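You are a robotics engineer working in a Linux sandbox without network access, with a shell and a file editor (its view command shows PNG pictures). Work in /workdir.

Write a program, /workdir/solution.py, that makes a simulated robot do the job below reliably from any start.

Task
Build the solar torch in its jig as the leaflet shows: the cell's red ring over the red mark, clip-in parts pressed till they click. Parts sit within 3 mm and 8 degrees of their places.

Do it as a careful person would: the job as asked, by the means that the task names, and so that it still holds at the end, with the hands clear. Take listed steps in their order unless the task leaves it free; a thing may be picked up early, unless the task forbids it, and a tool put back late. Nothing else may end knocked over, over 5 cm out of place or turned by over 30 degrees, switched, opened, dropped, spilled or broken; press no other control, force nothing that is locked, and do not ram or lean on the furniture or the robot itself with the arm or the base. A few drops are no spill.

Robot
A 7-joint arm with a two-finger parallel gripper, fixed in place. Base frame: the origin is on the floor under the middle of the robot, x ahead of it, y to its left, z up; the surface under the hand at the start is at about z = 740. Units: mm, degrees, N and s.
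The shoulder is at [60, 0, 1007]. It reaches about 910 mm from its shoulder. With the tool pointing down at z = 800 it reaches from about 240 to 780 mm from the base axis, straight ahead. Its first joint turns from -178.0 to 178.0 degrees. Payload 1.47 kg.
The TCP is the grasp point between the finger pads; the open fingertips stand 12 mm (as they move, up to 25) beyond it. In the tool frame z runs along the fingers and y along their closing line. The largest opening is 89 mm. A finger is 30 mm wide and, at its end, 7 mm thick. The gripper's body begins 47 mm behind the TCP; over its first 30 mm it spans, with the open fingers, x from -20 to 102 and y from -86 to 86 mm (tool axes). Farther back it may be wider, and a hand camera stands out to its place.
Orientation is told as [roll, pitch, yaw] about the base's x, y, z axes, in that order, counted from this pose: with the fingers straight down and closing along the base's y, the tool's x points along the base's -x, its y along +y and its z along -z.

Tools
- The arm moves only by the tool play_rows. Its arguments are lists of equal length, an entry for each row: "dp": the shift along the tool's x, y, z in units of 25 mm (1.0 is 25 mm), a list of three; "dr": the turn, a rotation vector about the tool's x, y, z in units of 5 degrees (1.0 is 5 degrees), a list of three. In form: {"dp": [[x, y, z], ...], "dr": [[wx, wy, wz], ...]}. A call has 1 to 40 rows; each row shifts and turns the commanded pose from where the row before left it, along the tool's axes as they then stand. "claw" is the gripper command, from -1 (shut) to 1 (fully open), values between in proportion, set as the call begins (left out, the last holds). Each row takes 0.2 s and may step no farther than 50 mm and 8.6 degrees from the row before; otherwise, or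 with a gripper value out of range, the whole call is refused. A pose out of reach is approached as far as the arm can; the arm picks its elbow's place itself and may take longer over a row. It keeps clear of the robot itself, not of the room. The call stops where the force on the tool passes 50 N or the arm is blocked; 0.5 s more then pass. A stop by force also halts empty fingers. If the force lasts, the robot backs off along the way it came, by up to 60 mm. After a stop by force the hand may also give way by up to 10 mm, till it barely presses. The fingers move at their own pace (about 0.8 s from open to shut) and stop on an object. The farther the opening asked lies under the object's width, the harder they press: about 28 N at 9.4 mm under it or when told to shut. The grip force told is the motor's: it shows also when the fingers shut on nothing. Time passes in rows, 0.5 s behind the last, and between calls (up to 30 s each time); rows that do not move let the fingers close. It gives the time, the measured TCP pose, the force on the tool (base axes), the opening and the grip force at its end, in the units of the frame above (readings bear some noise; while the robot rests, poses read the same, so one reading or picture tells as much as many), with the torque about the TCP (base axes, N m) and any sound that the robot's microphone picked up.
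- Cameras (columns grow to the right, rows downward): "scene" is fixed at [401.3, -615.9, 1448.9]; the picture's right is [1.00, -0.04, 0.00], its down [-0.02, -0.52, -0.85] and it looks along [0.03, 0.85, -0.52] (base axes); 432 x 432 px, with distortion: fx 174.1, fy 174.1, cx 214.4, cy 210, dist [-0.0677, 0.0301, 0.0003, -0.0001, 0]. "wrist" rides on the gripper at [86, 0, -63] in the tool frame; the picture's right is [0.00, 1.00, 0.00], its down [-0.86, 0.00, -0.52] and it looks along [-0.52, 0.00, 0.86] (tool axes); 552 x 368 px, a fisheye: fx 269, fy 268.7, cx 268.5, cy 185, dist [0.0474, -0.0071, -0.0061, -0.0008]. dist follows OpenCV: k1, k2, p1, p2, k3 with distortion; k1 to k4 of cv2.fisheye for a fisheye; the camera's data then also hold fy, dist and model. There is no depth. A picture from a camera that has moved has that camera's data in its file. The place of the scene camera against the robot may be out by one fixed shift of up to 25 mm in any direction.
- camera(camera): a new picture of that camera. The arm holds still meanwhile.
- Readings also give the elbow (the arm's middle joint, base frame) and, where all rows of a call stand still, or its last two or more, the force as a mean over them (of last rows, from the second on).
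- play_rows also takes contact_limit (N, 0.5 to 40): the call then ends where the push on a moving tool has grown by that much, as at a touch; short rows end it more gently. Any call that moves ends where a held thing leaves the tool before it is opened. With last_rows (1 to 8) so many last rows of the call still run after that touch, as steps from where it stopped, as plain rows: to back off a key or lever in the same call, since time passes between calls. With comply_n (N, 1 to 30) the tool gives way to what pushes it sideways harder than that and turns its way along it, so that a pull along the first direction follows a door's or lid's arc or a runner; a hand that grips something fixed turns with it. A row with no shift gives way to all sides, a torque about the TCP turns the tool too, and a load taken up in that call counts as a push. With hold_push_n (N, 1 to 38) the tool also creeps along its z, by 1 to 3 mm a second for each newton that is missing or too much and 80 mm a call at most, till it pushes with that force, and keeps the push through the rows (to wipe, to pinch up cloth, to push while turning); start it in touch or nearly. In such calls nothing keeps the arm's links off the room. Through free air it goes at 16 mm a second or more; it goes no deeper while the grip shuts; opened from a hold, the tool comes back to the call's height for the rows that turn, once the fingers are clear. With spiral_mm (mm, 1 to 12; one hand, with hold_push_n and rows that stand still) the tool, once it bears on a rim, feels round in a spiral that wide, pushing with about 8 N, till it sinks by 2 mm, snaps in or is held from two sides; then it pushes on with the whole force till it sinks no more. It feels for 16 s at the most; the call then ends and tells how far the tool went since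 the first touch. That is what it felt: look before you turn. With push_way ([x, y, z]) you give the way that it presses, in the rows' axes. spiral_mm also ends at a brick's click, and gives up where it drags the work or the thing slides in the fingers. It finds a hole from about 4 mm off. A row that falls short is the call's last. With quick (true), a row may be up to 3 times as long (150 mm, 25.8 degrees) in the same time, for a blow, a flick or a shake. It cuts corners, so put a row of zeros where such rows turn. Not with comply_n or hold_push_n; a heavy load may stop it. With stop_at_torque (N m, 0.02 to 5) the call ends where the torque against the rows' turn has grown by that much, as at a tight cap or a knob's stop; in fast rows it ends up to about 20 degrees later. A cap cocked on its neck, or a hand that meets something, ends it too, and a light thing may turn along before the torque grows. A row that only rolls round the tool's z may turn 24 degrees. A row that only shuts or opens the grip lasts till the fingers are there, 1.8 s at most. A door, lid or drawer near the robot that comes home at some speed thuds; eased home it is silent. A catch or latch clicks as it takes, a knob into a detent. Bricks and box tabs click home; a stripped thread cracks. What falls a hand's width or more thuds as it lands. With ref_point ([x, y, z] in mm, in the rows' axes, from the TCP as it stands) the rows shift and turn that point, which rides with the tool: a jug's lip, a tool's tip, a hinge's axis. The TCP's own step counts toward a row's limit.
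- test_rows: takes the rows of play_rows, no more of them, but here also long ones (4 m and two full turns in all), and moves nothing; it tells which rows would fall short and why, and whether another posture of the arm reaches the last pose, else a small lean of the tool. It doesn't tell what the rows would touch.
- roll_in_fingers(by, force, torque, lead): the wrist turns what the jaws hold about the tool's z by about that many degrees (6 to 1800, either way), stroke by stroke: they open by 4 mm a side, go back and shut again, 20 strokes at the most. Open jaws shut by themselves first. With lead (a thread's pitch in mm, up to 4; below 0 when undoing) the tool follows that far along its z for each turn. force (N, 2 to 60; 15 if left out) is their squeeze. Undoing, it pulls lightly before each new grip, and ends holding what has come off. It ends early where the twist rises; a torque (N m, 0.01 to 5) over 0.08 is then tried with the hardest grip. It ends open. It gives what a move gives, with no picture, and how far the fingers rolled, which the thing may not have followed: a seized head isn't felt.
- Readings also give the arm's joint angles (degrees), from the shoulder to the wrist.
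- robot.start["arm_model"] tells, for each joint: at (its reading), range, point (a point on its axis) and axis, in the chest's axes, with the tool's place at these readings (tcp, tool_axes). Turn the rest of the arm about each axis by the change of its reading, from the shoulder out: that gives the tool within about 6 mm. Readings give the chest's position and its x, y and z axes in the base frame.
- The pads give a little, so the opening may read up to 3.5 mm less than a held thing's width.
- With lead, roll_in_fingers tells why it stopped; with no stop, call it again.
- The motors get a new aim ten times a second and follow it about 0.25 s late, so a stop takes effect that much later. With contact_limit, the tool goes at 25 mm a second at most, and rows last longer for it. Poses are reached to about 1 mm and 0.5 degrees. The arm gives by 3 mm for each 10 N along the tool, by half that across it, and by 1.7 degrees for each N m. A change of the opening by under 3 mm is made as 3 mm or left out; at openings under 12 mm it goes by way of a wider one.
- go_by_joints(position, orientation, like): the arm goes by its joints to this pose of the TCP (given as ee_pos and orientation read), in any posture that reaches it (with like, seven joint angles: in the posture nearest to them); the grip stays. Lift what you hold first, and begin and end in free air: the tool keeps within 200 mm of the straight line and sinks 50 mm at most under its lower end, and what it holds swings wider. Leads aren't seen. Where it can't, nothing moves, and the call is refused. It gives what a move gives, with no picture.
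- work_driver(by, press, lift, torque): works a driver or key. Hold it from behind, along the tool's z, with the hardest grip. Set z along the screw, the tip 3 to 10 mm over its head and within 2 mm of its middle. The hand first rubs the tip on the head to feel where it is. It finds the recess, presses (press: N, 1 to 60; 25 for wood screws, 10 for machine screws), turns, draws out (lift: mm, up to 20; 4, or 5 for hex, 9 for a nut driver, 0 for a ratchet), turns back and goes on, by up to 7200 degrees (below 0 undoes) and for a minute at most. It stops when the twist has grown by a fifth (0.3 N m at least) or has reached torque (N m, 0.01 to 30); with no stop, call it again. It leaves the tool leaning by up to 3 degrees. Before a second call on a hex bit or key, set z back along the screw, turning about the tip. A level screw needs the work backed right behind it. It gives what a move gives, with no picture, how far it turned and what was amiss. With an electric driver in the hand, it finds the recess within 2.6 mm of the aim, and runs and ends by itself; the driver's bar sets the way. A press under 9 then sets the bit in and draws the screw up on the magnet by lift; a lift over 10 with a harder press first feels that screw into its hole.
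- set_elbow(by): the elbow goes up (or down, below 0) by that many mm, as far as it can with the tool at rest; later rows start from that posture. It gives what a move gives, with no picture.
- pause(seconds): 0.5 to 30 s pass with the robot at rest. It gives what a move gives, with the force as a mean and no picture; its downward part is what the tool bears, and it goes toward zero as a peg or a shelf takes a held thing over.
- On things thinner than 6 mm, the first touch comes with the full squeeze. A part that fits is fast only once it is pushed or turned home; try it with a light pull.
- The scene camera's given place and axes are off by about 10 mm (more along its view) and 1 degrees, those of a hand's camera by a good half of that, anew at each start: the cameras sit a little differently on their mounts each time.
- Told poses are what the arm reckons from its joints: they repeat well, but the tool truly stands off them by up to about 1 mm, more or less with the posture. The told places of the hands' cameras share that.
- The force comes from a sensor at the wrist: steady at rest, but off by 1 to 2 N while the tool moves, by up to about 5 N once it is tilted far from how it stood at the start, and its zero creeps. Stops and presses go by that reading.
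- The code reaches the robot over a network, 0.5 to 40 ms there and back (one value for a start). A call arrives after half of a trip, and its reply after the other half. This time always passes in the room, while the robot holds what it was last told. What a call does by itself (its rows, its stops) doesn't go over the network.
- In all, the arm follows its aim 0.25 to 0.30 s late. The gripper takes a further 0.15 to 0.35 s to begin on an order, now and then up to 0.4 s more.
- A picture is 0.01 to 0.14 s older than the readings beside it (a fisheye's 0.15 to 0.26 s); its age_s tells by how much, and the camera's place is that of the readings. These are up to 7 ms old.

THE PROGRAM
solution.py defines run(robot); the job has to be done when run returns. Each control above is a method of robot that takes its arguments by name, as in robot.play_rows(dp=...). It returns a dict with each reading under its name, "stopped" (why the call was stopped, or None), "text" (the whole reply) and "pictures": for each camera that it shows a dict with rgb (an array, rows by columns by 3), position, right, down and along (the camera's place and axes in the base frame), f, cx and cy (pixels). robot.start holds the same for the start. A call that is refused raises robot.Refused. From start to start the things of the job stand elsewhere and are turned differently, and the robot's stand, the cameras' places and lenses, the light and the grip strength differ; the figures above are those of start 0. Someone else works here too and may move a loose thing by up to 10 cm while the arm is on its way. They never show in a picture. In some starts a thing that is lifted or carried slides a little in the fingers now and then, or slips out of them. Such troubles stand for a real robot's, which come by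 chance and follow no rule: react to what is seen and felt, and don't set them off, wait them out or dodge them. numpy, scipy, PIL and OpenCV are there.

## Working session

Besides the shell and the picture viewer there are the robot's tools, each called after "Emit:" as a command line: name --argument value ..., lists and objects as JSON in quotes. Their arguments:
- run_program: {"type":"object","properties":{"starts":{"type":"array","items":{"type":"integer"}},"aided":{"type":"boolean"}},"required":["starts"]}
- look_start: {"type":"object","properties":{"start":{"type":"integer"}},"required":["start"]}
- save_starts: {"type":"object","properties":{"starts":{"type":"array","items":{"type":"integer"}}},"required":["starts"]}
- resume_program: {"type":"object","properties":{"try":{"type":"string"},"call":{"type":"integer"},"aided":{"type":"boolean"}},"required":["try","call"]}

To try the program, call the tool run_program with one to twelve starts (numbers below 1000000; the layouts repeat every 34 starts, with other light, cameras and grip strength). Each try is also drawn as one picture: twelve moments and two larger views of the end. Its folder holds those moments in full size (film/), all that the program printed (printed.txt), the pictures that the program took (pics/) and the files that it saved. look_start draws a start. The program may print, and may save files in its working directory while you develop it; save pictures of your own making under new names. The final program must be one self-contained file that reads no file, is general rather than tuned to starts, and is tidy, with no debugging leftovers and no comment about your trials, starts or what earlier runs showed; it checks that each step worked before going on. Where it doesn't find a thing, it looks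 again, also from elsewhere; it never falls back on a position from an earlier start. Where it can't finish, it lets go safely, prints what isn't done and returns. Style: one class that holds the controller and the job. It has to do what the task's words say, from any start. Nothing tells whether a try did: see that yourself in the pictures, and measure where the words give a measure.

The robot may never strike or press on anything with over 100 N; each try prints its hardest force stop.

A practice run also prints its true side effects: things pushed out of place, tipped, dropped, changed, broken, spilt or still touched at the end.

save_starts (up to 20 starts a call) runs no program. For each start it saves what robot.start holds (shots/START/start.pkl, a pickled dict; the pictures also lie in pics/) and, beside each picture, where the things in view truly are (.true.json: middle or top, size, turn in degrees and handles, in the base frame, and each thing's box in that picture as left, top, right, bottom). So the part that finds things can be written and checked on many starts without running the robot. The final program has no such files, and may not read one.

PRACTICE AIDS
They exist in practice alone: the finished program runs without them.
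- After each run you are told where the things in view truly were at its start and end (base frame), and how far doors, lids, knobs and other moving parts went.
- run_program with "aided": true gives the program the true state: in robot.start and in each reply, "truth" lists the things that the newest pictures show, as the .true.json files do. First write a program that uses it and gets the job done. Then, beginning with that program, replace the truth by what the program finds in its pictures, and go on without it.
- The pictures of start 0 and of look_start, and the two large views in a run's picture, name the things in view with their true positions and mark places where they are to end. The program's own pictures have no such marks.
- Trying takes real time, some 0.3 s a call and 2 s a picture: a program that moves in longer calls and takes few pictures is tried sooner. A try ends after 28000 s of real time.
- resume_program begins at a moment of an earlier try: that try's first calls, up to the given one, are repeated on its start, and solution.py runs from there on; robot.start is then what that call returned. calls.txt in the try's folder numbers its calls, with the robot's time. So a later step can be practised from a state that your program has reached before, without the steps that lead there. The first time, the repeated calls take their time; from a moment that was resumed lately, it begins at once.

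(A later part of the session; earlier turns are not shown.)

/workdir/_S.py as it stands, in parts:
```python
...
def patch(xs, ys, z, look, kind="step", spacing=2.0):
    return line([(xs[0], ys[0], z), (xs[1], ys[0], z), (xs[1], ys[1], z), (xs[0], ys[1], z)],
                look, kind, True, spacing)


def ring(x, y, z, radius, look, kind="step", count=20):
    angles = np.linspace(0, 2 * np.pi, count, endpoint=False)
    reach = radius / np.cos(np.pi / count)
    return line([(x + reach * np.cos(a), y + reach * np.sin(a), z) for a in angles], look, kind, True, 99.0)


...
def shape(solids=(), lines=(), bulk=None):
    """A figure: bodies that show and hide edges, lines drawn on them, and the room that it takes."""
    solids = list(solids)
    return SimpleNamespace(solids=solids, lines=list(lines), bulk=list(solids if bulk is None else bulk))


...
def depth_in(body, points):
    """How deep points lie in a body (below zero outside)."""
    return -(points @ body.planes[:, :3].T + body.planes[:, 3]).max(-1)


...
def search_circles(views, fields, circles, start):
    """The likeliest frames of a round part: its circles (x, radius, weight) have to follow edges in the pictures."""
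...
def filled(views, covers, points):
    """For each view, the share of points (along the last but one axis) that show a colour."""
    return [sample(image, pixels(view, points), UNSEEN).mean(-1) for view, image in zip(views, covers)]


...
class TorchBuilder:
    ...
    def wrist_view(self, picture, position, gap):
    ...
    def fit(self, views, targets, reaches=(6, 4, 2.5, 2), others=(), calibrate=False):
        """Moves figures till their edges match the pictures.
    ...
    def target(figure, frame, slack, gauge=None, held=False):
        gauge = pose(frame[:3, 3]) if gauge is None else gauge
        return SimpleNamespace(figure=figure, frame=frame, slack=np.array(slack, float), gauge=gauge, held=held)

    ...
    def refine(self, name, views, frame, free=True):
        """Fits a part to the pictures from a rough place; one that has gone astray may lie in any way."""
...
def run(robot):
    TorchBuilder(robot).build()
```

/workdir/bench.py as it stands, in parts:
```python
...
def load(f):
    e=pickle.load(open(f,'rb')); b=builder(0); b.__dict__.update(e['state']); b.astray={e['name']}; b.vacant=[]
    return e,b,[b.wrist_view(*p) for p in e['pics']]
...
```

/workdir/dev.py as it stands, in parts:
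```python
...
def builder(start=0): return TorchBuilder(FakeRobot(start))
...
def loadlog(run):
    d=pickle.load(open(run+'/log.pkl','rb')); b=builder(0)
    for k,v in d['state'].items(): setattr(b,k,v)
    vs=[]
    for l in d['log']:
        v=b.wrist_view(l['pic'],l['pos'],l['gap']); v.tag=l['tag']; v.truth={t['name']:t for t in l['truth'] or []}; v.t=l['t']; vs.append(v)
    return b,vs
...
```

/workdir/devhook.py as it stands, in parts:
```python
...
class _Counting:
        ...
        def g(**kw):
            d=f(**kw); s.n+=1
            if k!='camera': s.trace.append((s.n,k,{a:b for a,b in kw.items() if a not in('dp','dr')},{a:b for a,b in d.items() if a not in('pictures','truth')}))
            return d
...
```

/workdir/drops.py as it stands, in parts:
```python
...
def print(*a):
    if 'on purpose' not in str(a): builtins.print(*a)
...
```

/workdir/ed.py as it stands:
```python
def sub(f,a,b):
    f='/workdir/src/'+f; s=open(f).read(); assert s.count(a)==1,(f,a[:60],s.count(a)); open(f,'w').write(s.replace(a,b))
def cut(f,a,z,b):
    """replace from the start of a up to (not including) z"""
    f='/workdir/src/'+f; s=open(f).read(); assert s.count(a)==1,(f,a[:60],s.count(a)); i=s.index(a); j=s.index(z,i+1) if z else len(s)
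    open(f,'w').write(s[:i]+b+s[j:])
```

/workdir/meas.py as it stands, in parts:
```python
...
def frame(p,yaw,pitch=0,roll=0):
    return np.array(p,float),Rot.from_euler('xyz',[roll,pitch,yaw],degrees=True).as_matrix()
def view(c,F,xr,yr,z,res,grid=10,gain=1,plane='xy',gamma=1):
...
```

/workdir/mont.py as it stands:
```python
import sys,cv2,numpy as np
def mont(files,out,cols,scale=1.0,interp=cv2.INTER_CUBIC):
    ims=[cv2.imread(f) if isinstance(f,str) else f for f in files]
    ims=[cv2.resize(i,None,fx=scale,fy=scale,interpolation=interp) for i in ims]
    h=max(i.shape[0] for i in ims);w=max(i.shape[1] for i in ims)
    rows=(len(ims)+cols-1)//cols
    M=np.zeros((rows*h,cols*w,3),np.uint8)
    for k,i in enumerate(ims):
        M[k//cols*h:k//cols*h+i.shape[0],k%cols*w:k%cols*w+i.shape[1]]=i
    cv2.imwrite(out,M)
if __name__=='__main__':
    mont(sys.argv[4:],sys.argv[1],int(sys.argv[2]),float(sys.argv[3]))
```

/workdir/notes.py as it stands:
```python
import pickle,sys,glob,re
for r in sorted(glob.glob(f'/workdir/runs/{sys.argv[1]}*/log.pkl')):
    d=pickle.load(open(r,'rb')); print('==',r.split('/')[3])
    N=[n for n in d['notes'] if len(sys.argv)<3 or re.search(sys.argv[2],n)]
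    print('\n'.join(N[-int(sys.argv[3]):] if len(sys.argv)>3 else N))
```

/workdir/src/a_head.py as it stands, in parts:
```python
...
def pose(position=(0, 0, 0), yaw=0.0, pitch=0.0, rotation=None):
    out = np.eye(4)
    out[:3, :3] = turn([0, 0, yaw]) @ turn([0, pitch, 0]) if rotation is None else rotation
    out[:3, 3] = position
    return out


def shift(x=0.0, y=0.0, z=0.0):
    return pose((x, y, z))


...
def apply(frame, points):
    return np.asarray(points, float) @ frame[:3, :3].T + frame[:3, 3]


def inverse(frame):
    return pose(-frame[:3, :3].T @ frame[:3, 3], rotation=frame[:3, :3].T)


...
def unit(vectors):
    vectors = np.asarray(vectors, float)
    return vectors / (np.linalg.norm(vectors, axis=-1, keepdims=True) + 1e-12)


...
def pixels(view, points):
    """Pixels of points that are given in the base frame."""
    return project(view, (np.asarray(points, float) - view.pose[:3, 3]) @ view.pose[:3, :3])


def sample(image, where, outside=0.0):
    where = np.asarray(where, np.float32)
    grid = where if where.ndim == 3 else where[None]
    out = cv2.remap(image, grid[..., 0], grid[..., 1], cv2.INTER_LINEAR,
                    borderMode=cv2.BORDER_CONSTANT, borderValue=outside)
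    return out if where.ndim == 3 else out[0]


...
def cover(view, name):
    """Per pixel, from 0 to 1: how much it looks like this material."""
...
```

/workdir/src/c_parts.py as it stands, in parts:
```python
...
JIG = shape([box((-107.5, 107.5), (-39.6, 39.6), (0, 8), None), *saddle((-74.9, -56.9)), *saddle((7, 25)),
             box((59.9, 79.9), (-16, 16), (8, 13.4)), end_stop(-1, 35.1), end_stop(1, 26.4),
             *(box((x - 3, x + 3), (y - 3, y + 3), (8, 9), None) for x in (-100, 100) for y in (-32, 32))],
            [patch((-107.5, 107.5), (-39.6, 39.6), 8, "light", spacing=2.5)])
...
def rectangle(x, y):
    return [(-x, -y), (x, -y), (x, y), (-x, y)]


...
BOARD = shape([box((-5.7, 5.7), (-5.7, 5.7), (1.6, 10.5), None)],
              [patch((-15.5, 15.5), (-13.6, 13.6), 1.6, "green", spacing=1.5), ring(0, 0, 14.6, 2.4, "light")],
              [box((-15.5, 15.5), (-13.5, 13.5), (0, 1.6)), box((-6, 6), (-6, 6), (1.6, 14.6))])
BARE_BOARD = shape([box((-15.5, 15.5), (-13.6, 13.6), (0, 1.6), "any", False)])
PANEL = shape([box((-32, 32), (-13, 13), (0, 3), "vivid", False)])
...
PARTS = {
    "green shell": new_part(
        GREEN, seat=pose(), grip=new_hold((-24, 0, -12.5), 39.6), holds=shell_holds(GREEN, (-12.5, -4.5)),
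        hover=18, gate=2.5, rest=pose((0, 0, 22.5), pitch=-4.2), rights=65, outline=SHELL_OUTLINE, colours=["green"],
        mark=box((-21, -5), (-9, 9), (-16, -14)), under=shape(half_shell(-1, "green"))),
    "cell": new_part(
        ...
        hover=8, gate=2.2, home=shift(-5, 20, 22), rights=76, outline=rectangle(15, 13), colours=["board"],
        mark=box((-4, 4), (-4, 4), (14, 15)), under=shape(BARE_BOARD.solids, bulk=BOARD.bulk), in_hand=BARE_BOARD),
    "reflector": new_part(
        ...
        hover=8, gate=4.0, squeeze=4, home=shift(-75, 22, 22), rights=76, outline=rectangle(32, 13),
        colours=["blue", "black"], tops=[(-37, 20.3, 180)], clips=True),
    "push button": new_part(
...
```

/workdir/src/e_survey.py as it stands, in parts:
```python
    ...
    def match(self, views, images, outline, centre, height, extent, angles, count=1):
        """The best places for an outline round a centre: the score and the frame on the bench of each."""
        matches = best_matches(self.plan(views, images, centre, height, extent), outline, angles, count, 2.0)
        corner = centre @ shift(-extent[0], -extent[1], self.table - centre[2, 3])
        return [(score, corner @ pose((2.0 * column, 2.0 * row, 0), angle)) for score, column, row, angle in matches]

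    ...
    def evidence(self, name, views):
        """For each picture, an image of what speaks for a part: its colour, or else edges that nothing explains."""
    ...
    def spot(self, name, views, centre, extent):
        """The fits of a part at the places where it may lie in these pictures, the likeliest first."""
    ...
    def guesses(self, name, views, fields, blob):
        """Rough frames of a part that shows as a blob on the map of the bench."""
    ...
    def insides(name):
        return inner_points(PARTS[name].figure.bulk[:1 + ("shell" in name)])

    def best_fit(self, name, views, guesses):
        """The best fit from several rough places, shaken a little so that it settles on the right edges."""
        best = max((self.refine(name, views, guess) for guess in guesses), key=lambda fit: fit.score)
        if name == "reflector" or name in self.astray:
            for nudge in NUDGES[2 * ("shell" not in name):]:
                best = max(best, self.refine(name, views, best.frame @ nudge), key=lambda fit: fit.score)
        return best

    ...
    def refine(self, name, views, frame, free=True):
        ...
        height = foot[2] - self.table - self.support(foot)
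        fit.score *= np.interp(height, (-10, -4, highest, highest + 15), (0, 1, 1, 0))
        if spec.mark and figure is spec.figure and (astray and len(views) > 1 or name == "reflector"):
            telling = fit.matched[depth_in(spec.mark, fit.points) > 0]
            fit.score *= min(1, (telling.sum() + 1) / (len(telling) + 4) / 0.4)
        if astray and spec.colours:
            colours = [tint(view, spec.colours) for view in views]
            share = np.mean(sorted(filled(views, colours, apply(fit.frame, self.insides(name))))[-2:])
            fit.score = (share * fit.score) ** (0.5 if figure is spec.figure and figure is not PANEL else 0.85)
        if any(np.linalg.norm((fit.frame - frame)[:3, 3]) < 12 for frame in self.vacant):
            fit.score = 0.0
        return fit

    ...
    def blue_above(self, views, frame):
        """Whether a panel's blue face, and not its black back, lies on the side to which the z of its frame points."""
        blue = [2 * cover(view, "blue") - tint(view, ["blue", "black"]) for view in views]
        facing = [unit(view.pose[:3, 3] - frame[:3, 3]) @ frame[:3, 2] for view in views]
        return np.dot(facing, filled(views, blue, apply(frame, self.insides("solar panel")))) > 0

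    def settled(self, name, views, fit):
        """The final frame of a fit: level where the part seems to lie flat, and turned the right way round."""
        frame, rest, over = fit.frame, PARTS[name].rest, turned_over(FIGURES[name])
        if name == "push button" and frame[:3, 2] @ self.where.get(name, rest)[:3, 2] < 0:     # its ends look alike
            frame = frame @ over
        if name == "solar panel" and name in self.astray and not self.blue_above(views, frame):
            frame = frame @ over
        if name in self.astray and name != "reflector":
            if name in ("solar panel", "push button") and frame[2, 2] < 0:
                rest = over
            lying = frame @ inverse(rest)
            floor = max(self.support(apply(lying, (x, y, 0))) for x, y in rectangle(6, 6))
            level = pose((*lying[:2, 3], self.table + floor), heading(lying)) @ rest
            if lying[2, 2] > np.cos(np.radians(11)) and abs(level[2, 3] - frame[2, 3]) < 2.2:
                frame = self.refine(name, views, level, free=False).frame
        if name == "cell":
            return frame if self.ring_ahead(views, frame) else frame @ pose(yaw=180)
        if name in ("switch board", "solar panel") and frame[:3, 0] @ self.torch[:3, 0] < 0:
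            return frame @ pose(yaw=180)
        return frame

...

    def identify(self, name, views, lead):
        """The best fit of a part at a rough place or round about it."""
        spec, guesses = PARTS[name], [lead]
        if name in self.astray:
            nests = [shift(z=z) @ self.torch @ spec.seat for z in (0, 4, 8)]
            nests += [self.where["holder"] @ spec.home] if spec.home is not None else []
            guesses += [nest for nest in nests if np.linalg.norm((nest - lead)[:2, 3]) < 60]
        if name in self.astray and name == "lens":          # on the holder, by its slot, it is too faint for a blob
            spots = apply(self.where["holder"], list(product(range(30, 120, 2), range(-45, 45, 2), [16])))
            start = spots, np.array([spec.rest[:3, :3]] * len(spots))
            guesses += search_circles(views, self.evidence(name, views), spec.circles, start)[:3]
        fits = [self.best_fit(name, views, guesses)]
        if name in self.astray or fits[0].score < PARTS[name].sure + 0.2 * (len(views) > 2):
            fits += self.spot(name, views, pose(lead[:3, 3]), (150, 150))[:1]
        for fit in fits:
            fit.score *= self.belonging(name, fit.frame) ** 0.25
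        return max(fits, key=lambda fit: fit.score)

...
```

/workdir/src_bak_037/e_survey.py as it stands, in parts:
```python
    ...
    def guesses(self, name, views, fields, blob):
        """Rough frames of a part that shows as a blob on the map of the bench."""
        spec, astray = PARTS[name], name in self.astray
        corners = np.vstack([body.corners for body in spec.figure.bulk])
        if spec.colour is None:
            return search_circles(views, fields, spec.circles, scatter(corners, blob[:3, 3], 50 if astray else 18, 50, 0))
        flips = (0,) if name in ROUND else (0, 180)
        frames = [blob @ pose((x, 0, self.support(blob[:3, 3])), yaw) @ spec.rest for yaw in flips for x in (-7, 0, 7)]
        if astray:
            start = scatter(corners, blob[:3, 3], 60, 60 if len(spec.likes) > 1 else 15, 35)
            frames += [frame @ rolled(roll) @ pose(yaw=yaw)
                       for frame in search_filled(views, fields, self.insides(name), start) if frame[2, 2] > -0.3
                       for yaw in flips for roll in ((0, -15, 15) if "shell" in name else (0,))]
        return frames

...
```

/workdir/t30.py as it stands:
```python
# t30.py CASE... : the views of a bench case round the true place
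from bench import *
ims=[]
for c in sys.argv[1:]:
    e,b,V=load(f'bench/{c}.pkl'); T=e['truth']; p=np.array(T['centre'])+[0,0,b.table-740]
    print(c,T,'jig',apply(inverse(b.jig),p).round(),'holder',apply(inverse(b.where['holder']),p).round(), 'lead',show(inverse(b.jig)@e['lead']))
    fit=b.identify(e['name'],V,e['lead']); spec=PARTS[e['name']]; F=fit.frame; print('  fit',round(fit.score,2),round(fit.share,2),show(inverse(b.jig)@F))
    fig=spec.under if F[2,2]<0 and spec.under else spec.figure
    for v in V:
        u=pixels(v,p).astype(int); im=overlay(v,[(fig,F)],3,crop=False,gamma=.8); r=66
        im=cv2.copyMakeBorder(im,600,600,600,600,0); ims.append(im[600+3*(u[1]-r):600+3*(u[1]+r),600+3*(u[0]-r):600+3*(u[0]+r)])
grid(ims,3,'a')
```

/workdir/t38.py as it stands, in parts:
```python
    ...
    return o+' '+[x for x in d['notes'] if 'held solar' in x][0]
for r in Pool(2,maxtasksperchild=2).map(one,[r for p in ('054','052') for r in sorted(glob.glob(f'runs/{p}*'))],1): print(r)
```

View /workdir/v/a.png

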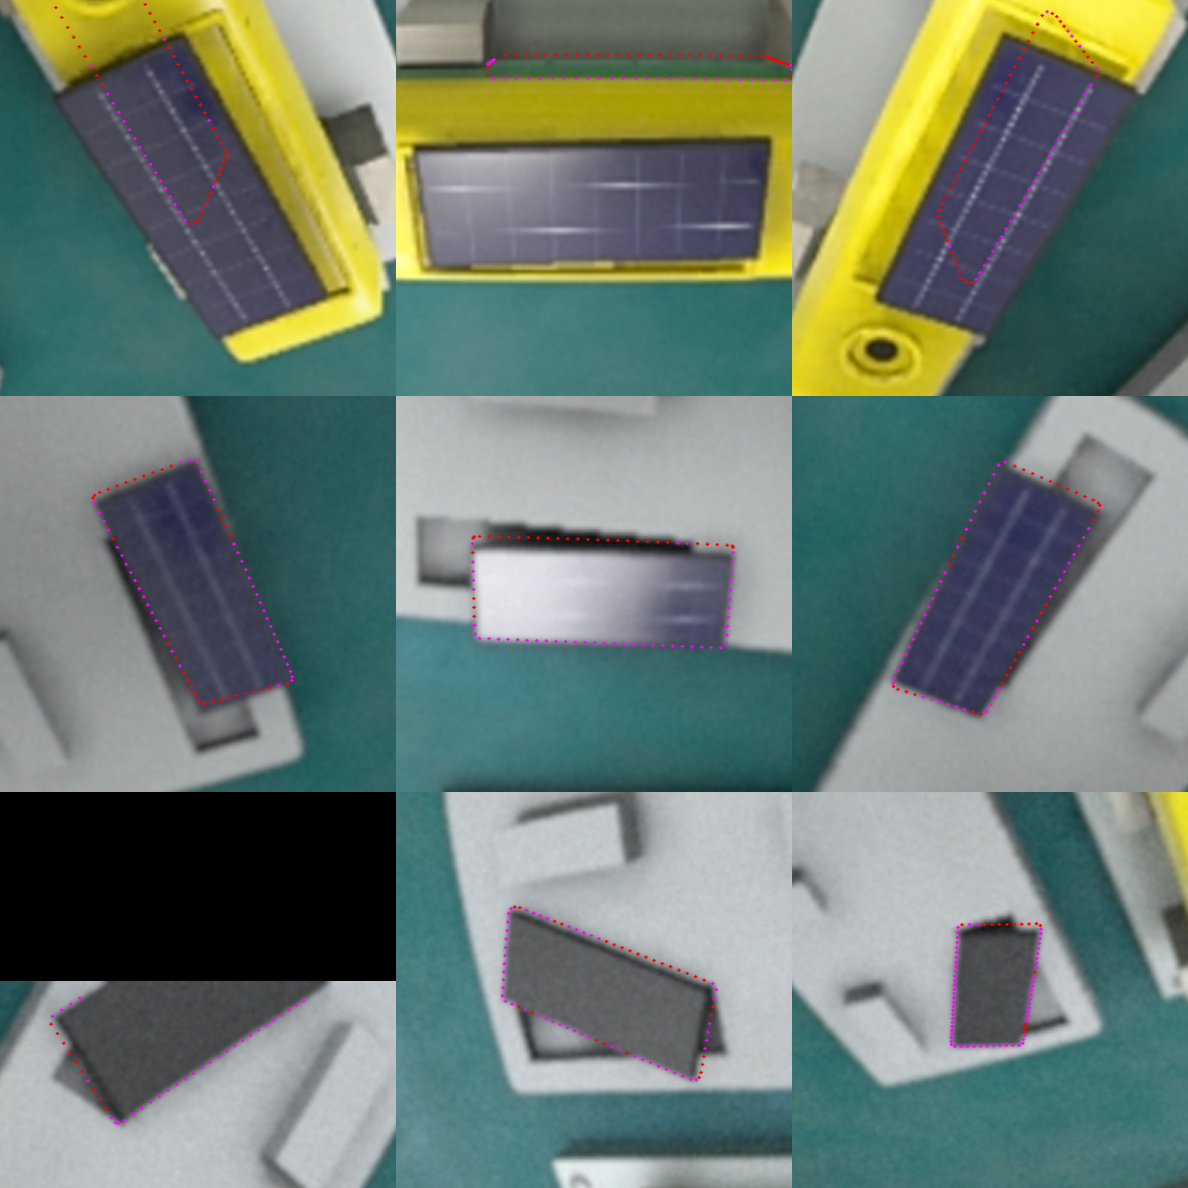

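```bash
cd /workdir && cat > t39.py <<'EOF'
from bench import *
for f in sorted(glob.glob('bench/solar*')):
    e,b,V=load(f); T=e['truth']
    if not T or e['far']>25: continue
    p=np.array(T['centre'])+[0,0,b.table-740]; P=apply(pose(p,T['yaw']),[(x,y,0) for x in range(-26,27,4) for y in (-8,0,8)]); o=f"{f[12:-4]} {T['tilt']}"
    for v in V:
        c=np.median(sample(v.rgb,pixels(v,P)),0); g=np.median(v.rgb[(cover(v,'grey')*v.clear>.9)&(v.rgb[...,1]>100)],0)
        o+=f" | {c.astype(int)} {(c[2]+4)/(c[1]+4):.2f}/{g[2]/g[1]:.2f} b{sample(cover(v,'blue'),pixels(v,P)).mean():.1f}"
    print(o)
EOF
python3 t39.py
```

```text
033_28_499 0 | [49 50 77] 1.50/0.97 b1.0 | [144 143 154] 1.07/0.99 b0.2 | [44 44 66] 1.44/0.97 b1.0
037_35_434 0 | [53 54 73] 1.32/0.97 b1.0 | [211 211 217] 1.03/0.99 b0.0 | [51 51 81] 1.53/0.97 b1.0
037_37_853 0 | [47 51 84] 1.62/0.99 b1.0 | [202 209 221] 1.06/1.00 b0.1 | [52 54 77] 1.38/0.98 b1.0
049_52_377 1 | [45 45 58] 1.26/0.96 b0.8 | [56 56 70] 1.23/0.98 b0.5 | [35 36 58] 1.54/0.96 b1.0
049_52_398 5 | [34 34 52] 1.45/0.96 b1.0 | [42 42 59] 1.37/0.97 b1.0 | [38 38 61] 1.53/0.95 b1.0
049_52_426 0 | [44 44 57] 1.26/0.95 b0.7 | [68 69 84] 1.21/0.97 b0.4 | [35 35 58] 1.58/0.96 b1.0
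051_137_322 24 | [46 47 58] 1.23/0.98 b0.5 | [48 48 63] 1.29/0.99 b1.0 | [43 43 57] 1.28/0.97 b0.7
051_137_363 0 | [35 36 57] 1.54/0.99 b1.0 | [116 117 131] 1.11/0.98 b0.3 | [33 35 64] 1.75/0.97 b1.0
052_150_310 0 | [53 52 69] 1.30/0.97 b0.8 | [78 77 95] 1.23/0.98 b0.5 | [48 48 76] 1.53/0.96 b1.0
052_154_283 0 | [51 50 65] 1.29/0.96 b0.8 | [170 165 172] 1.04/0.99 b0.0 | [45 45 72] 1.56/0.98 b1.0
055_170_680 0 | [41 41 70] 1.63/0.99 b1.0 | [153 153 162] 1.06/0.99 b0.2 | [50 50 67] 1.31/0.98 b1.0
055_170_706 0 | [41 42 61] 1.41/0.98 b1.0 | [172 171 181] 1.06/0.99 b0.2 | [38 39 68] 1.68/0.99 b1.0
055_170_747 0 | [36 36 57] 1.52/0.99 b1.0 | [126 127 139] 1.09/0.96 b0.2 | [35 36 64] 1.68/0.96 b1.0
055_173_1040 0 | [56 57 78] 1.34/0.99 b1.0 | [173 174 185] 1.06/1.01 b0.1 | [55 55 90] 1.59/1.00 b1.0
055_173_951 180 | [55 57 58] 1.01/0.99 b0.0 | [68 69 70] 1.02/1.01 b0.0 | [52 53 53] 1.01/0.99 b0.0
055_173_984 0 | [45 47 75] 1.55/0.99 b1.0 | [172 172 184] 1.07/1.01 b0.0 | [55 57 75] 1.29/1.00 b1.0
055_176_933 0 | [51 51 79] 1.50/0.97 b1.0 | [205 199 203] 1.02/0.97 b0.0 | [59 58 76] 1.28/0.96 b0.8
055_179_799 0 | [41 41 64] 1.50/0.92 b1.0 | [208 204 199] 0.98/0.90 b0.0 | [57 57 74] 1.29/0.92 b0.7
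055_182_699 0 | [46 46 71] 1.49/0.94 b1.0 | [134 130 135] 1.04/0.95 b0.2 | [57 56 70] 1.23/0.93 b0.4
055_182_748 180 | [46 46 43] 0.95/0.92 b0.0 | [74 72 70] 0.97/0.89 b0.0 | [53 52 49] 0.96/0.94 b0.0
055_185_1077 0 | [43 43 74] 1.64/0.98 b1.0 | [ 97  94 109] 1.15/1.00 b0.4 | [47 47 66] 1.37/1.00 b1.0
055_185_1127 0 | [41 41 71] 1.67/0.99 b1.0 | [129 126 140] 1.11/1.01 b0.3 | [48 47 68] 1.39/1.00 b1.0
```

```bash
cd /workdir && cat > /tmp/e1.py <<'EOF'
from ed import *
cut('e_survey.py','''        blue = [2 * cover(view, "blue")''','''    def settled(''','''        blue = [cover(view, "blue") - 0.25 for view in views]       # glare may hide the blue in one of the pictures
        facing = [unit(view.pose[:3, 3] - frame[:3, 3]) @ frame[:3, 2] for view in views]
        return np.dot(facing, filled(views, blue, apply(frame, self.insides("solar panel")))) > 0

''')
sub('c_parts.py','''tops=[(-37, 20.3, 180)], clips=True),''','''tops=[(-37, 20.3, 180)], clips=True, sure=0.62),''')
cut('e_survey.py','''        spec, guesses = PARTS[name], [lead]
''','''        for fit in fits:
            fit.score *= self.belonging''','''        guesses = [lead] + (self.nests(name, views, lead) if name in self.astray else [])
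        fits = [self.best_fit(name, views, guesses)]
        if name in self.astray or fits[0].score < PARTS[name].sure + 0.2 * (len(views) > 2):
            fits += self.spot(name, views, pose(lead[:3, 3]), (150, 150))[:1]
''')
sub('e_survey.py','''    def identify(self, name, views, lead):''','''    def nests(self, name, views, lead):
        """Rough frames of a part that may have come down on the torch or the holder, where it makes a poor blob."""
        spec, fields, seat = PARTS[name], self.evidence(name, views), self.torch @ PARTS[name].seat
        nests = [] if spec.home is None else [self.where["holder"] @ spec.home]
        if np.linalg.norm((seat - lead)[:2, 3]) < 60:
            nests += [shift(z=z) @ seat for z in (0, 4, 8)] + self.guesses(name, views, fields, shift(z=-8) @ seat)
        if name == "lens":
            spots = apply(self.where["holder"], list(product(range(30, 120, 2), range(-45, 45, 2), [16])))
            nests += search_circles(views, fields, spec.circles, (spots, np.array([spec.rest[:3, :3]] * len(spots))))
        return nests

    def identify(self, name, views, lead):''')
EOF
PYTHONPATH=. python3 /tmp/e1.py; python3 bench.py solar,switch
```

```text
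switch_033_25_173 WRONG s0.76 e11.5 tilt 167/18 at [14  4 38] far 6
switch_055_185_344 FALSE s0.61 e150.9 tilt 104/57 at [-63 -21  21] far 145
switch_055_185_356 FALSE s0.59 e135.6 tilt 102/57 at [  8 -22  24] far 128
solar panel {'led': 18, 'ok': 22, 'misled': 3, 'none': 6} ok scores [0.79 0.81 0.82 0.88] 6.5s
switch board {'WRONG': 1, 'led': 19, 'ok': 18, 'none': 3, 'misled': 3, 'FALSE': 2} ok scores [0.68 0.77 0.77 0.88] 8.7s
```

```bash
cd /workdir && python3 t30.py switch_033_25_173 switch_055_185_344 switch_055_185_320
```

```text
switch_033_25_173 {'name': 'switch board', 'centre': [613.0, 166.0, 789.0], 'size': [31.0, 27.0, 14.0], 'yaw': -87.0, 'tilt': 18, 'foot_top_z': [776.0, 802.0]} jig [12.  6. 49.] holder [  15. -107.   49.] lead [13.78 -0.34  0.  ] yaw 90.21 pitch -0.00 roll 0.00
  fit 0.76 0.78 [13.03  5.33 44.96] yaw 2.00 pitch -9.00 roll 170.23
switch_055_185_344 {'name': 'switch board', 'centre': [23.0, -621.0, 755.0], 'size': [31.0, 27.0, 14.0], 'yaw': -179.0, 'tilt': 57, 'foot_top_z': [740.0, 771.0]} jig [  5. 113.  15.] holder [ -2. -54.  15.] lead [-64.8 -14.5  24. ] yaw -30.10 pitch -64.80 roll 120.50
  fit 0.61 0.67 [-62.9  -14.34  22.98] yaw -40.75 pitch -69.18 roll 131.76
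switch_055_185_320 {'name': 'switch board', 'centre': [23.0, -621.0, 755.0], 'size': [31.0, 27.0, 14.0], 'yaw': -179.0, 'tilt': 57, 'foot_top_z': [740.0, 771.0]} jig [  5. 113.  15.] holder [ -2. -54.  15.] lead [  4.3 128.4  20.5] yaw -106.50 pitch -46.20 roll -165.80
  fit 0.77 0.68 [  4.65 120.48  11.06] yaw 179.92 pitch -0.90 roll -55.06
```

View /workdir/v/a.png

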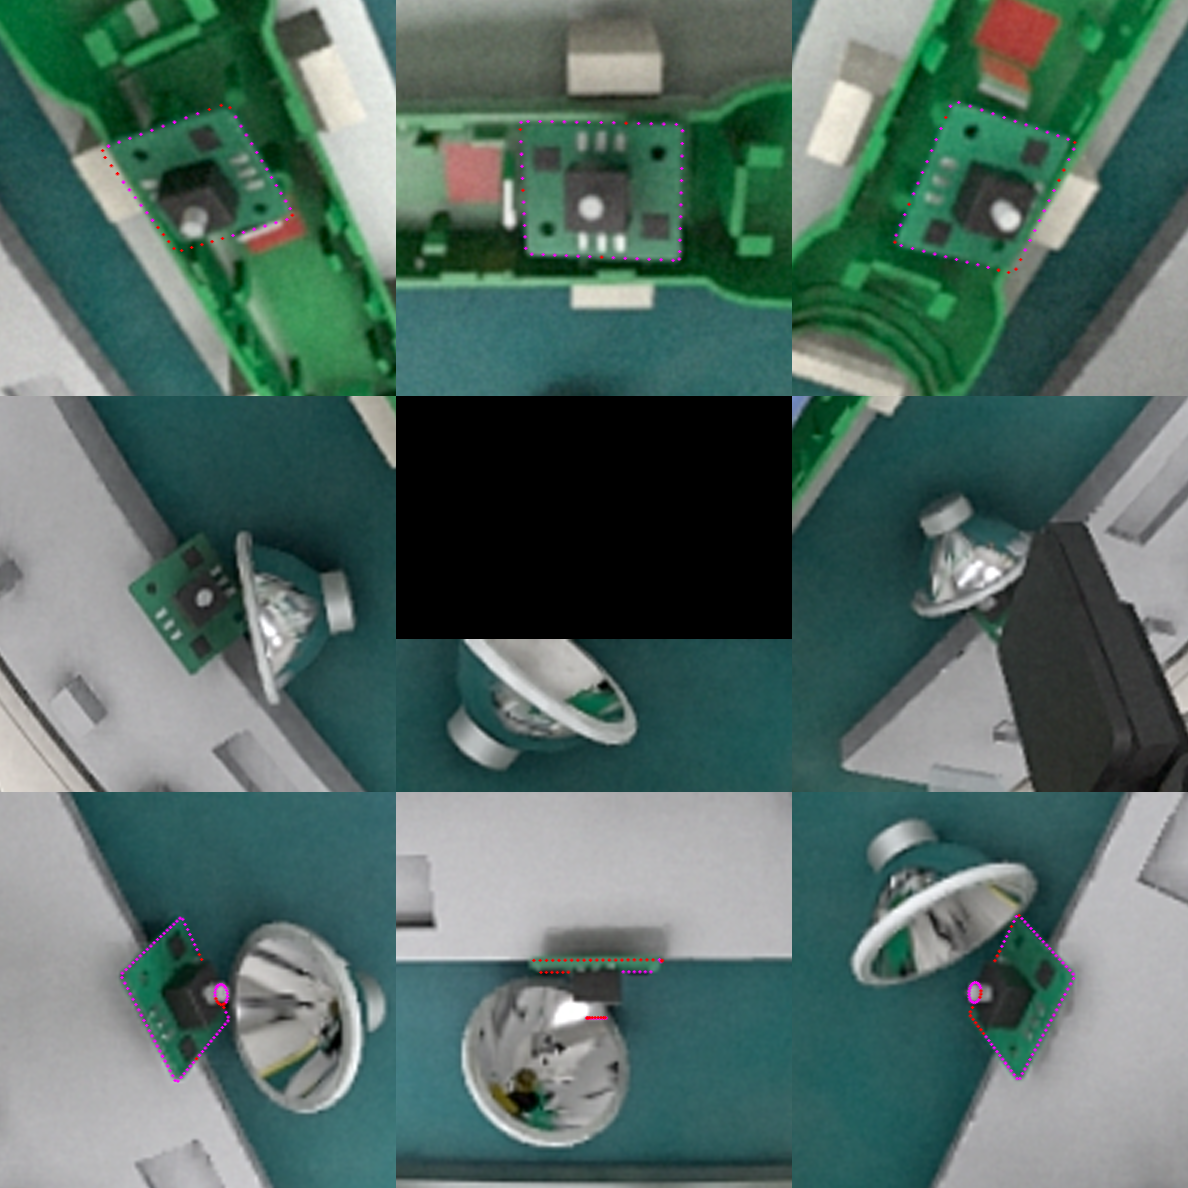

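```bash
cd /workdir && for r in 051 052 054; do python3 notes.py $r 'looked switch' | grep -o 'looked switch board [0-9.]*' | awk '{printf "%s ",$4}'; echo; done; cat > /tmp/e1.py <<'EOF'
from ed import *
sub('e_survey.py','''            fit.score = (share * fit.score) ** (0.5 if figure is spec.figure and figure is not PANEL else 0.85)
''','''            fit.score = (share * fit.score) ** (0.5 if figure is spec.figure and figure is not PANEL else 0.9)
        if astray and name == "switch board":       # its black switch shows from above alone
            middle = apply(fit.frame, [(x, y, 10.5 * (figure is BOARD)) for x, y in rectangle(4.3, 4.3)])
            black = filled(views, [cover(view, "black") for view in views], middle)
            fit.score *= np.sqrt(min(1, 0.3 + max(black)) if figure is BOARD else 1 - np.mean(black))
''')
EOF
PYTHONPATH=. python3 /tmp/e1.py; python3 bench.py switch -v | grep -v ' none '
```

```text
1.0 0.98 0.99 1.0 0.94 0.98 0.96 0.94 0.99 0.99 0.44 0.48 0.4 0.35 0.77 0.77 0.82 0.98 1.0 
1.0 0.41 0.43 0.88 0.86 0.78 1.0 0.89 0.9 0.9 0.88 1.0 0.94 0.94 0.98 0.97 1.0 1.0 1.0 0.99 
0.99 1.0 0.97 0.99 1.0 0.94 1.0 0.94 0.97 1.0 
switch_033_25_173 WRONG s0.64 e11.5 tilt 167/18 at [14  4 38] far 6
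switch_033_28_182 led s0.74 e1.1 tilt 0/0 at [ 8 62  7] far 64
switch_033_28_188 ok s0.68 e0.9 tilt 0/0 at [ 8 62  7] far 2
switch_033_28_206 led s0.72 e1.1 tilt 0/0 at [ 8 62  7] far 63
switch_033_4_207 led s0.89 e0.6 tilt 0/0 at [ -6 164  29] far 71
switch_033_4_213 ok s0.88 e0.4 tilt 0/0 at [ -6 164  29] far 1
switch_033_8_176 led s0.89 e0.8 tilt 1/0 at [ -7 138  29] far 70
switch_033_8_182 ok s0.90 e0.6 tilt 1/0 at [ -7 138  29] far 0
switch_037_35_174 led s0.92 e0.5 tilt 0/0 at [ -4 161  29] far 48
switch_037_35_180 ok s0.90 e0.3 tilt 1/0 at [ -4 161  29] far 0
switch_037_37_416 led s0.88 e0.9 tilt 21/21 at [ 10 109  25] far 46
switch_037_37_422 ok s0.92 e0.8 tilt 21/21 at [ 10 109  25] far 2
switch_037_43_211 led s0.91 e1.2 tilt 130/131 at [ 2 95 20] far 29
switch_037_43_229 ok s0.92 e0.8 tilt 130/131 at [ 2 95 21] far 4
switch_037_45_232 led s0.92 e0.9 tilt 18/17 at [ 17 152  25] far 53
switch_037_45_238 ok s0.89 e1.1 tilt 17/17 at [ 17 152  24] far 2
switch_051_146_206 ok s0.74 e1.3 tilt 60/62 at [ 5 71 16] far 23
switch_051_146_212 led s0.78 e1.6 tilt 59/62 at [ 4 71 16] far 101
switch_051_146_224 led s0.75 e1.5 tilt 58/62 at [ 4 72 15] far 85
switch_051_146_287 ok s0.82 e0.7 tilt 0/0 at [  63 -141    7] far 1
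switch_052_149_137 led s0.87 e1.0 tilt 38/40 at [-2 84 14] far 43
switch_052_149_143 led s0.79 e0.8 tilt 40/40 at [-2 84 14] far 90
switch_052_149_149 ok s0.88 e0.9 tilt 38/40 at [-2 85 14] far 3
switch_052_149_190 ok s0.79 e0.4 tilt 0/0 at [  68 -133    7] far 1
switch_052_150_141 led s0.89 e0.6 tilt 1/0 at [ 14 166  29] far 50
switch_052_150_147 ok s0.90 e0.5 tilt 1/0 at [ 14 166  29] far 1
switch_055_170_205 led s0.87 e0.5 tilt 0/0 at [  9 163  29] far 48
switch_055_170_211 ok s0.83 e0.5 tilt 1/0 at [  9 164  29] far 1
switch_055_173_353 led s0.88 e0.6 tilt 0/0 at [  8 127  29] far 64
switch_055_173_359 ok s0.87 e0.6 tilt 0/0 at [  8 127  29] far 0
switch_055_176_206 led s0.93 e0.6 tilt 0/0 at [ -8 168  29] far 49
switch_055_176_212 ok s0.92 e0.8 tilt 1/0 at [ -8 168  29] far 1
switch_055_179_266 led s0.93 e0.7 tilt 0/0 at [ 1 94 21] far 50
switch_055_179_272 ok s0.91 e0.9 tilt 0/0 at [ 1 94 21] far 0
switch_055_182_206 led s0.85 e0.6 tilt 0/0 at [  3 100  21] far 53
switch_055_182_212 ok s0.84 e0.4 tilt 0/0 at [  3 100  21] far 0
switch_055_185_308 led s0.79 e1.5 tilt 56/57 at [  5 115  15] far 66
switch_055_185_314 misled s0.43 e113.6 tilt 115/57 at [59 17 43] far 119
switch_055_185_320 ok s0.77 e1.4 tilt 55/57 at [  5 115  15] far 16
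switch_055_185_326 misled s0.48 e153.7 tilt 96/57 at [-10 -29  72] far 127
switch_055_185_338 misled s0.66 e149.9 tilt 101/57 at [-59 -22  25] far 132
switch_055_185_344 FALSE s0.59 e150.9 tilt 104/57 at [-63 -21  21] far 145
switch_055_185_356 FALSE s0.57 e135.6 tilt 102/57 at [  8 -22  24] far 128
switch_055_185_368 misled s0.61 e153.5 tilt 95/57 at [-61 -25  30] far 135
switch board {'WRONG': 1, 'led': 19, 'ok': 18, 'none': 2, 'misled': 4, 'FALSE': 2} ok scores [0.68 0.74 0.77 0.88] 9.1s
```

```bash
cd /workdir && cat > t37.py <<'EOF'
from dev import *
from multiprocessing import Pool
name='switch board'
def mk(c): return shape(BOARD.solids,[patch((-15.5, 15.5), (-13.6, 13.6), 1.6, c, spacing=1.5), ring(0, 0, 14.6, 2.4, "light")],BOARD.bulk)
M=[BOARD,mk('vivid'),mk('any')]
def one(run):
    d=pickle.load(open(run+'/log.pkl','rb')); b=builder(0)
    if name not in d['marks']: return None
    n,st=d['marks']['cell']; b.__dict__.update(st); n1,s1=d['marks'][name]
    L=[l for l in d['log'] if n1>=l['n']>n]; W=lambda l:b.wrist_view(l['pic'],l['pos'],l['gap'])
    V=[l for l in L if 'view_of' in l['tag']]; o=run[5:]; f0=None; seat=s1['torch']@PARTS[name].seat
    for m in M:
        PARTS[name].figure=m
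        f=b.identify(name,[W(V[0])],b.where[name]); f0=f0 or f
        l2=[l for l in L if 'pick' in l['tag']][0]; g=b.refine(name,[W(l2)],f.frame)
        D=inverse(f0.frame)@f.frame; h=b.fit([W(V[-1])],[b.target(m,seat,(2,2,1,1,2,2))],(4,2.5,2)); H=inverse(seat)@h.frame
        o+=f" | {f.score:.2f} {D[0,3]:.2f} {D[1,3]:.2f} L{g.score:.2f} H{h.score:.2f} {H[0,3]:.1f} {H[2,3]:.1f}"
    return o
for r in Pool(2,maxtasksperchild=2).map(one,[r for p in ('054','052') for r in sorted(glob.glob(f'runs/{p}*'))],1): print(r)
EOF
python3 t37.py
```

```text
054_start145 | 0.99 0.00 0.00 L1.00 H0.48 -0.1 -0.0 | 0.94 0.01 0.08 L0.97 H0.97 -0.5 -0.0 | 0.90 0.01 0.13 L0.94 H0.97 -0.5 -0.1
054_start158 | 1.00 0.00 0.00 L0.98 H0.52 0.3 -0.0 | 1.00 0.05 0.03 L0.91 H0.97 -0.0 0.0 | 0.96 0.10 0.06 L0.88 H0.99 -0.0 0.0
054_start162 | 0.97 0.00 0.00 L0.97 H0.49 0.1 0.0 | 0.98 0.03 0.02 L0.98 H0.99 0.0 0.1 | 0.83 0.08 0.05 L0.92 H0.99 0.0 0.1
054_start163 | 0.99 0.00 0.00 L0.88 H0.57 -0.5 0.1 | 0.98 -0.02 0.05 L0.94 H0.85 -0.4 -0.0 | 0.90 -0.03 0.09 L0.92 H0.86 -0.4 -0.0
054_start164 | 1.00 0.00 0.00 L0.96 H0.52 -0.0 0.0 | 1.00 0.07 0.05 L0.98 H0.94 -0.2 0.0 | 0.96 0.11 0.10 L0.93 H0.95 -0.2 -0.0
054_start165 | 0.94 0.00 0.00 L0.91 H0.39 0.0 -0.0 | 1.00 0.05 0.06 L1.00 H0.93 0.3 0.1 | 0.86 0.13 0.08 L0.85 H0.94 0.3 0.1
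054_start166 | 1.00 0.00 0.00 L0.98 H0.49 -0.0 0.0 | 1.00 0.05 0.03 L0.99 H0.90 0.1 0.1 | 0.91 0.09 0.07 L0.96 H0.90 0.1 0.1
054_start167 | 0.94 0.00 0.00 L0.95 H0.42 -0.7 0.1 | 1.00 0.03 0.11 L0.97 H0.99 -0.7 0.0 | 0.91 0.04 0.14 L0.94 H0.99 -0.7 -0.0
054_start168 | 0.97 0.00 0.00 L0.91 H0.44 -0.4 0.0 | 1.00 0.06 0.10 L0.97 H0.94 -0.3 0.1 | 0.85 0.13 0.07 L0.85 H0.95 -0.3 0.1
054_start169 | 1.00 0.00 0.00 L0.99 H0.56 0.4 0.0 | 1.00 -0.01 0.04 L0.98 H0.92 0.3 0.0 | 0.96 -0.01 0.07 L0.92 H0.92 0.3 -0.0
052_start149 | 1.00 0.00 0.00 L1.00 H0.62 0.3 -0.1 | 1.00 -0.02 0.06 L0.98 H0.90 0.3 -0.1 | 0.91 -0.04 0.09 L0.92 H0.89 0.3 -0.1
052_start150 | 1.00 0.00 0.00 L0.95 H0.52 0.1 -0.0 | 0.98 0.16 0.03 L0.90 H0.94 -0.1 -0.1 | 0.81 0.26 0.07 L0.84 H0.94 -0.1 -0.1
052_start151 | 0.88 0.00 0.00 L0.82 H0.31 -0.2 0.0 | 0.99 0.03 0.03 L0.96 H0.92 -0.0 0.0 | 0.86 0.06 0.05 L0.90 H0.92 -0.0 0.0
052_start152 | 1.00 0.00 0.00 L0.97 H0.52 0.1 0.0 | 1.00 0.01 -0.01 L0.97 H0.98 0.0 0.0 | 0.93 0.04 0.01 L0.94 H0.98 -0.0 0.0
052_start153 | 0.94 0.00 0.00 L0.96 H0.34 -0.7 0.1 | 1.00 0.05 0.06 L0.97 H0.91 -0.6 0.3 | 0.89 0.09 0.08 L0.94 H0.91 -0.6 0.3
052_start154 | 0.94 0.00 0.00 L0.86 H0.35 -1.0 0.1 | 1.00 0.06 0.04 L0.98 H0.89 -0.8 0.2 | 0.94 0.07 0.06 L0.87 H0.89 -0.8 0.1
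052_start155 | 0.98 0.00 0.00 L0.95 H0.59 0.3 -0.0 | 0.92 0.14 0.09 L0.98 H0.99 0.2 0.1 | 0.82 0.28 0.10 L0.92 H0.99 0.2 0.1
052_start156 | 0.97 0.00 0.00 L0.99 H0.43 0.3 -0.0 | 1.00 0.06 0.05 L0.97 H0.93 0.2 -0.0 | 0.90 0.08 0.09 L0.96 H0.93 0.2 -0.0
052_start157 | 1.00 0.00 0.00 L0.95 H0.64 0.1 0.0 | 1.00 0.09 0.05 L0.97 H1.00 -0.1 -0.1 | 0.94 0.16 0.09 L0.93 H1.00 -0.1 -0.1
052_start159 | 1.00 0.00 0.00 L0.95 H0.63 0.5 -0.1 | 1.00 0.03 0.04 L0.94 H0.97 0.4 -0.1 | 0.97 0.08 0.09 L0.87 H0.97 0.4 -0.1
052_start160 | 1.00 0.00 0.00 L0.92 H0.54 -0.1 0.0 | 1.00 0.01 0.01 L0.97 H0.98 -0.1 0.1 | 0.91 0.02 0.07 L0.87 H0.98 -0.1 0.1
052_start161 | 0.99 0.00 0.00 L0.97 H0.58 0.2 -0.0 | 1.00 0.04 -0.03 L0.99 H1.00 0.5 0.1 | 0.92 0.11 -0.03 L0.91 H0.99 0.5 0.1
```

```bash
cd /workdir && cat > /tmp/e1.py <<'EOF'
from ed import *
sub('c_parts.py','1.6, "green", spacing=1.5)','1.6, "vivid", spacing=1.5)')
sub('c_parts.py','''under=shape(BARE_BOARD.solids, bulk=BOARD.bulk), in_hand=BARE_BOARD),''','''under=shape(BARE_BOARD.solids, bulk=BOARD.bulk), in_hand=BARE_BOARD,
        sure=0.6),''')
sub('e_survey.py','''        if astray and name == "switch board":       # its black switch''','''        if astray:
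            inside = apply(inverse(self.jig) @ fit.frame, self.insides(name))
            fit.score *= np.interp(max(depth_in(body, inside).max() for body in JIG.bulk), (2.5, 5), (1, 0.3))
        if astray and name == "switch board":       # its black switch''')
EOF
PYTHONPATH=. python3 /tmp/e1.py; cat > margins.py <<'EOF'
import pickle,glob,re,sys,collections
S=collections.defaultdict(list)
for pre in sys.argv[1:]:
  for r in sorted(glob.glob(f'runs/{pre}*/log.pkl')):
    name=''
    for n in pickle.load(open(r,'rb'))['notes']:
        m=re.match(r'\d+ (looked|grip|held|seated|top) ([a-z ]+?) [-\d(]',n)
        if m: name=m[2]
        w=n.split()
        if w[1]=='looked': S['looked '+name].append(float(re.search(r' ([\d.]+) \(',n)[1]))
        if w[1] in('held','seated','last','torch'): S[w[1]+' '+name].append(float(w[-1]))
        if w[1]=='top': S['top+ '+name].append(-float(w[-2])); S['top- '+name].append(float(w[-2]))
        if w[1]=='grip': S['room '+name].append(float(w[2+len(name.split())]))
for k in sorted(S): v=sorted(S[k]); print(k,len(v),v[:6],v[len(v)//2])
EOF
python3 margins.py 051 052 054; python3 bench.py switch
```

```text
held cell 35 [0.73, 0.77, 0.78, 0.78, 0.78, 0.78] 0.85
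held green shell 35 [0.59, 0.62, 0.65, 0.73, 0.74, 0.74] 0.83
held lens 44 [0.46, 0.5, 0.5, 0.51, 0.53, 0.54] 0.6
held push button 33 [0.6, 0.65, 0.65, 0.7, 0.7, 0.7] 0.75
held reflector 34 [0.66, 0.73, 0.73, 0.74, 0.75, 0.75] 0.8
held solar panel 34 [0.55, 0.55, 0.58, 0.6, 0.6, 0.6] 0.67
held switch board 34 [0.37, 0.39, 0.4, 0.45, 0.45, 0.48] 0.55
held yellow shell 34 [0.57, 0.59, 0.61, 0.63, 0.66, 0.67] 0.72
last cell 40 [0.75, 0.8, 0.82, 0.84, 0.84, 0.84] 0.91
last green shell 35 [0.84, 0.85, 0.86, 0.86, 0.87, 0.87] 0.88
last lens 35 [0.22, 0.25, 0.26, 0.26, 0.27, 0.28] 0.35
last push button 49 [0.0, 0.0, 0.73, 0.73, 0.73, 0.73] 0.8
last reflector 68 [0.5, 0.52, 0.53, 0.54, 0.55, 0.56] 0.82
last solar panel 41 [0.1, 0.45, 0.52, 0.65, 0.68, 0.69] 0.85
last switch board 39 [0.51, 0.66, 0.72, 0.82, 0.86, 0.86] 0.95
last yellow shell 40 [0.0, 0.0, 0.02, 0.03, 0.07, 0.44] 0.58
looked cell 46 [0.28, 0.88, 0.91, 0.92, 0.93, 0.93] 0.95
looked green shell 37 [0.89, 0.89, 0.9, 0.91, 0.91, 0.91] 0.94
looked lens 36 [0.53, 0.53, 0.55, 0.55, 0.55, 0.56] 0.61
looked push button 61 [0.0, 0.0, 0.0, 0.47, 0.51, 0.81] 0.96
looked reflector 81 [0.66, 0.67, 0.68, 0.73, 0.74, 0.74] 0.85
looked solar panel 47 [0.58, 0.62, 0.66, 0.66, 0.67, 0.7] 0.88
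looked switch board 49 [0.35, 0.4, 0.41, 0.43, 0.44, 0.48] 0.97
looked yellow shell 48 [0.03, 0.06, 0.06, 0.46, 0.47, 0.53] 0.67
room cell 40 [-1.7, -1.3, -1.3, -1.2, 1.0, 2.0] 2.0
room green shell 35 [2.5, 2.5, 2.5, 2.5, 2.5, 2.5] 2.5
room lens 35 [2.5, 2.5, 2.5, 2.5, 2.5, 2.5] 2.5
room push button 49 [1.5, 1.8, 2.0, 2.3, 2.3, 2.4] 2.5
room reflector 68 [1.1, 1.7, 1.9, 2.2, 2.2, 2.3] 2.5
room solar panel 41 [0.5, 2.5, 2.5, 2.5, 2.5, 2.5] 2.5
room switch board 39 [2.1, 2.5, 2.5, 2.5, 2.5, 2.5] 2.5
room yellow shell 40 [2.5, 2.5, 2.5, 2.5, 2.5, 2.5] 2.5
seated cell 34 [0.65, 0.74, 0.76, 0.76, 0.77, 0.77] 0.8
seated green shell 34 [0.85, 0.9, 0.9, 0.9, 0.91, 0.93] 0.95
seated lens 34 [0.75, 0.76, 0.79, 0.83, 0.84, 0.84] 0.89
seated push button 33 [0.78, 0.8, 0.83, 0.84, 0.84, 0.84] 0.92
seated reflector 34 [0.7, 0.71, 0.72, 0.72, 0.73, 0.73] 0.78
seated solar panel 34 [0.74, 0.78, 0.8, 0.81, 0.81, 0.82] 0.91
seated switch board 34 [0.31, 0.33, 0.34, 0.35, 0.35, 0.39] 0.5
seated yellow shell 34 [0.63, 0.65, 0.65, 0.66, 0.66, 0.66] 0.71
top+ cell 35 [-10.8, -0.5, -0.4, -0.4, -0.4, -0.3] -0.1
top+ lens 68 [-0.3, -0.3, -0.1, -0.1, -0.1, -0.0] 0.3
top+ push button 33 [-0.3, -0.3, -0.2, -0.1, -0.1, -0.1] 0.0
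top+ reflector 34 [-0.6, -0.6, -0.5, -0.0, -0.0, 0.1] 0.4
top+ solar panel 34 [-0.3, -0.1, -0.1, 0.0, 0.0, -0.0] 0.2
top+ yellow shell 34 [-0.2, 0.1, 0.1, 0.2, 0.2, 0.2] 0.4
top- cell 35 [-0.2, -0.2, -0.2, -0.1, -0.1, -0.1] 0.1
top- lens 68 [-0.8, -0.8, -0.8, -0.7, -0.7, -0.7] -0.3
top- push button 33 [-0.4, -0.3, -0.2, -0.2, -0.2, -0.2] -0.0
top- reflector 34 [-0.8, -0.7, -0.7, -0.7, -0.6, -0.6] -0.4
top- solar panel 34 [-0.5, -0.4, -0.4, -0.4, -0.3, -0.3] -0.2
top- yellow shell 34 [-0.6, -0.6, -0.6, -0.6, -0.5, -0.5] -0.3
torch cell 34 [0.68, 0.69, 0.7, 0.7, 0.71, 0.73] 0.76
torch green shell 34 [0.83, 0.83, 0.84, 0.85, 0.85, 0.85] 0.88
torch lens 34 [0.78, 0.8, 0.81, 0.82, 0.82, 0.82] 0.84
torch push button 33 [0.39, 0.4, 0.45, 0.46, 0.46, 0.47] 0.49
torch reflector 34 [0.77, 0.78, 0.79, 0.82, 0.82, 0.82] 0.84
torch solar panel 34 [0.32, 0.35, 0.38, 0.41, 0.41, 0.41] 0.44
torch switch board 34 [0.73, 0.75, 0.76, 0.77, 0.77, 0.78] 0.82
torch yellow shell 34 [0.46, 0.48, 0.49, 0.51, 0.51, 0.53] 0.61
switch_055_185_344 FALSE s0.62 e145.2 tilt 102/57 at [-47 -22  24] far 145
switch board {'ok': 19, 'led': 19, 'none': 3, 'misled': 4, 'FALSE': 1} ok scores [0.76 0.81 0.82 0.89] 9.8s
```

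```bash
cd /workdir && sed -i 's/        sure=0.6),/        sure=0.66),/' src/c_parts.py && time timeout 570 python3 bench.py cell,green,yellow
```

```text
real	9m30.013s
user	15m22.541s
sys	0m13.463s
```

```bash
cd /workdir && pkill -f bench.py; ls bench | cut -d_ -f1 | sort | uniq -c; (python3 bench.py cell > o1.txt 2>&1; python3 bench.py yellow >> o1.txt 2>&1;  python3 bench.py green >> o1.txt 2>&1); cat o1.txt
```

```text
     34 cell
     43 green
     59 lens
     32 push
     48 reflector
     49 solar
     46 switch
     32 yellow
Still running in the background as job /tmp/bash_jobs.1000/333dac9784ae (pid 12359).
```

```bash
cd /workdir && cat o1.txt
```

```text
cell {'led': 10, 'ok': 23, 'none': 1} ok scores [0.88 0.9  0.9  0.94] 6.6s
yellow shell {'ok': 21, 'led': 11} ok scores [0.67 0.82 0.82 0.88] 21.2s
green_033_6_87 poor s0.40 e7.8 tilt 69/52 at [-39 -38  31] far 4
green shell {'ok': 22, 'led': 19, 'poor': 1, 'none': 1} ok scores [0.68 0.73 0.77 0.92] 21.9s
```

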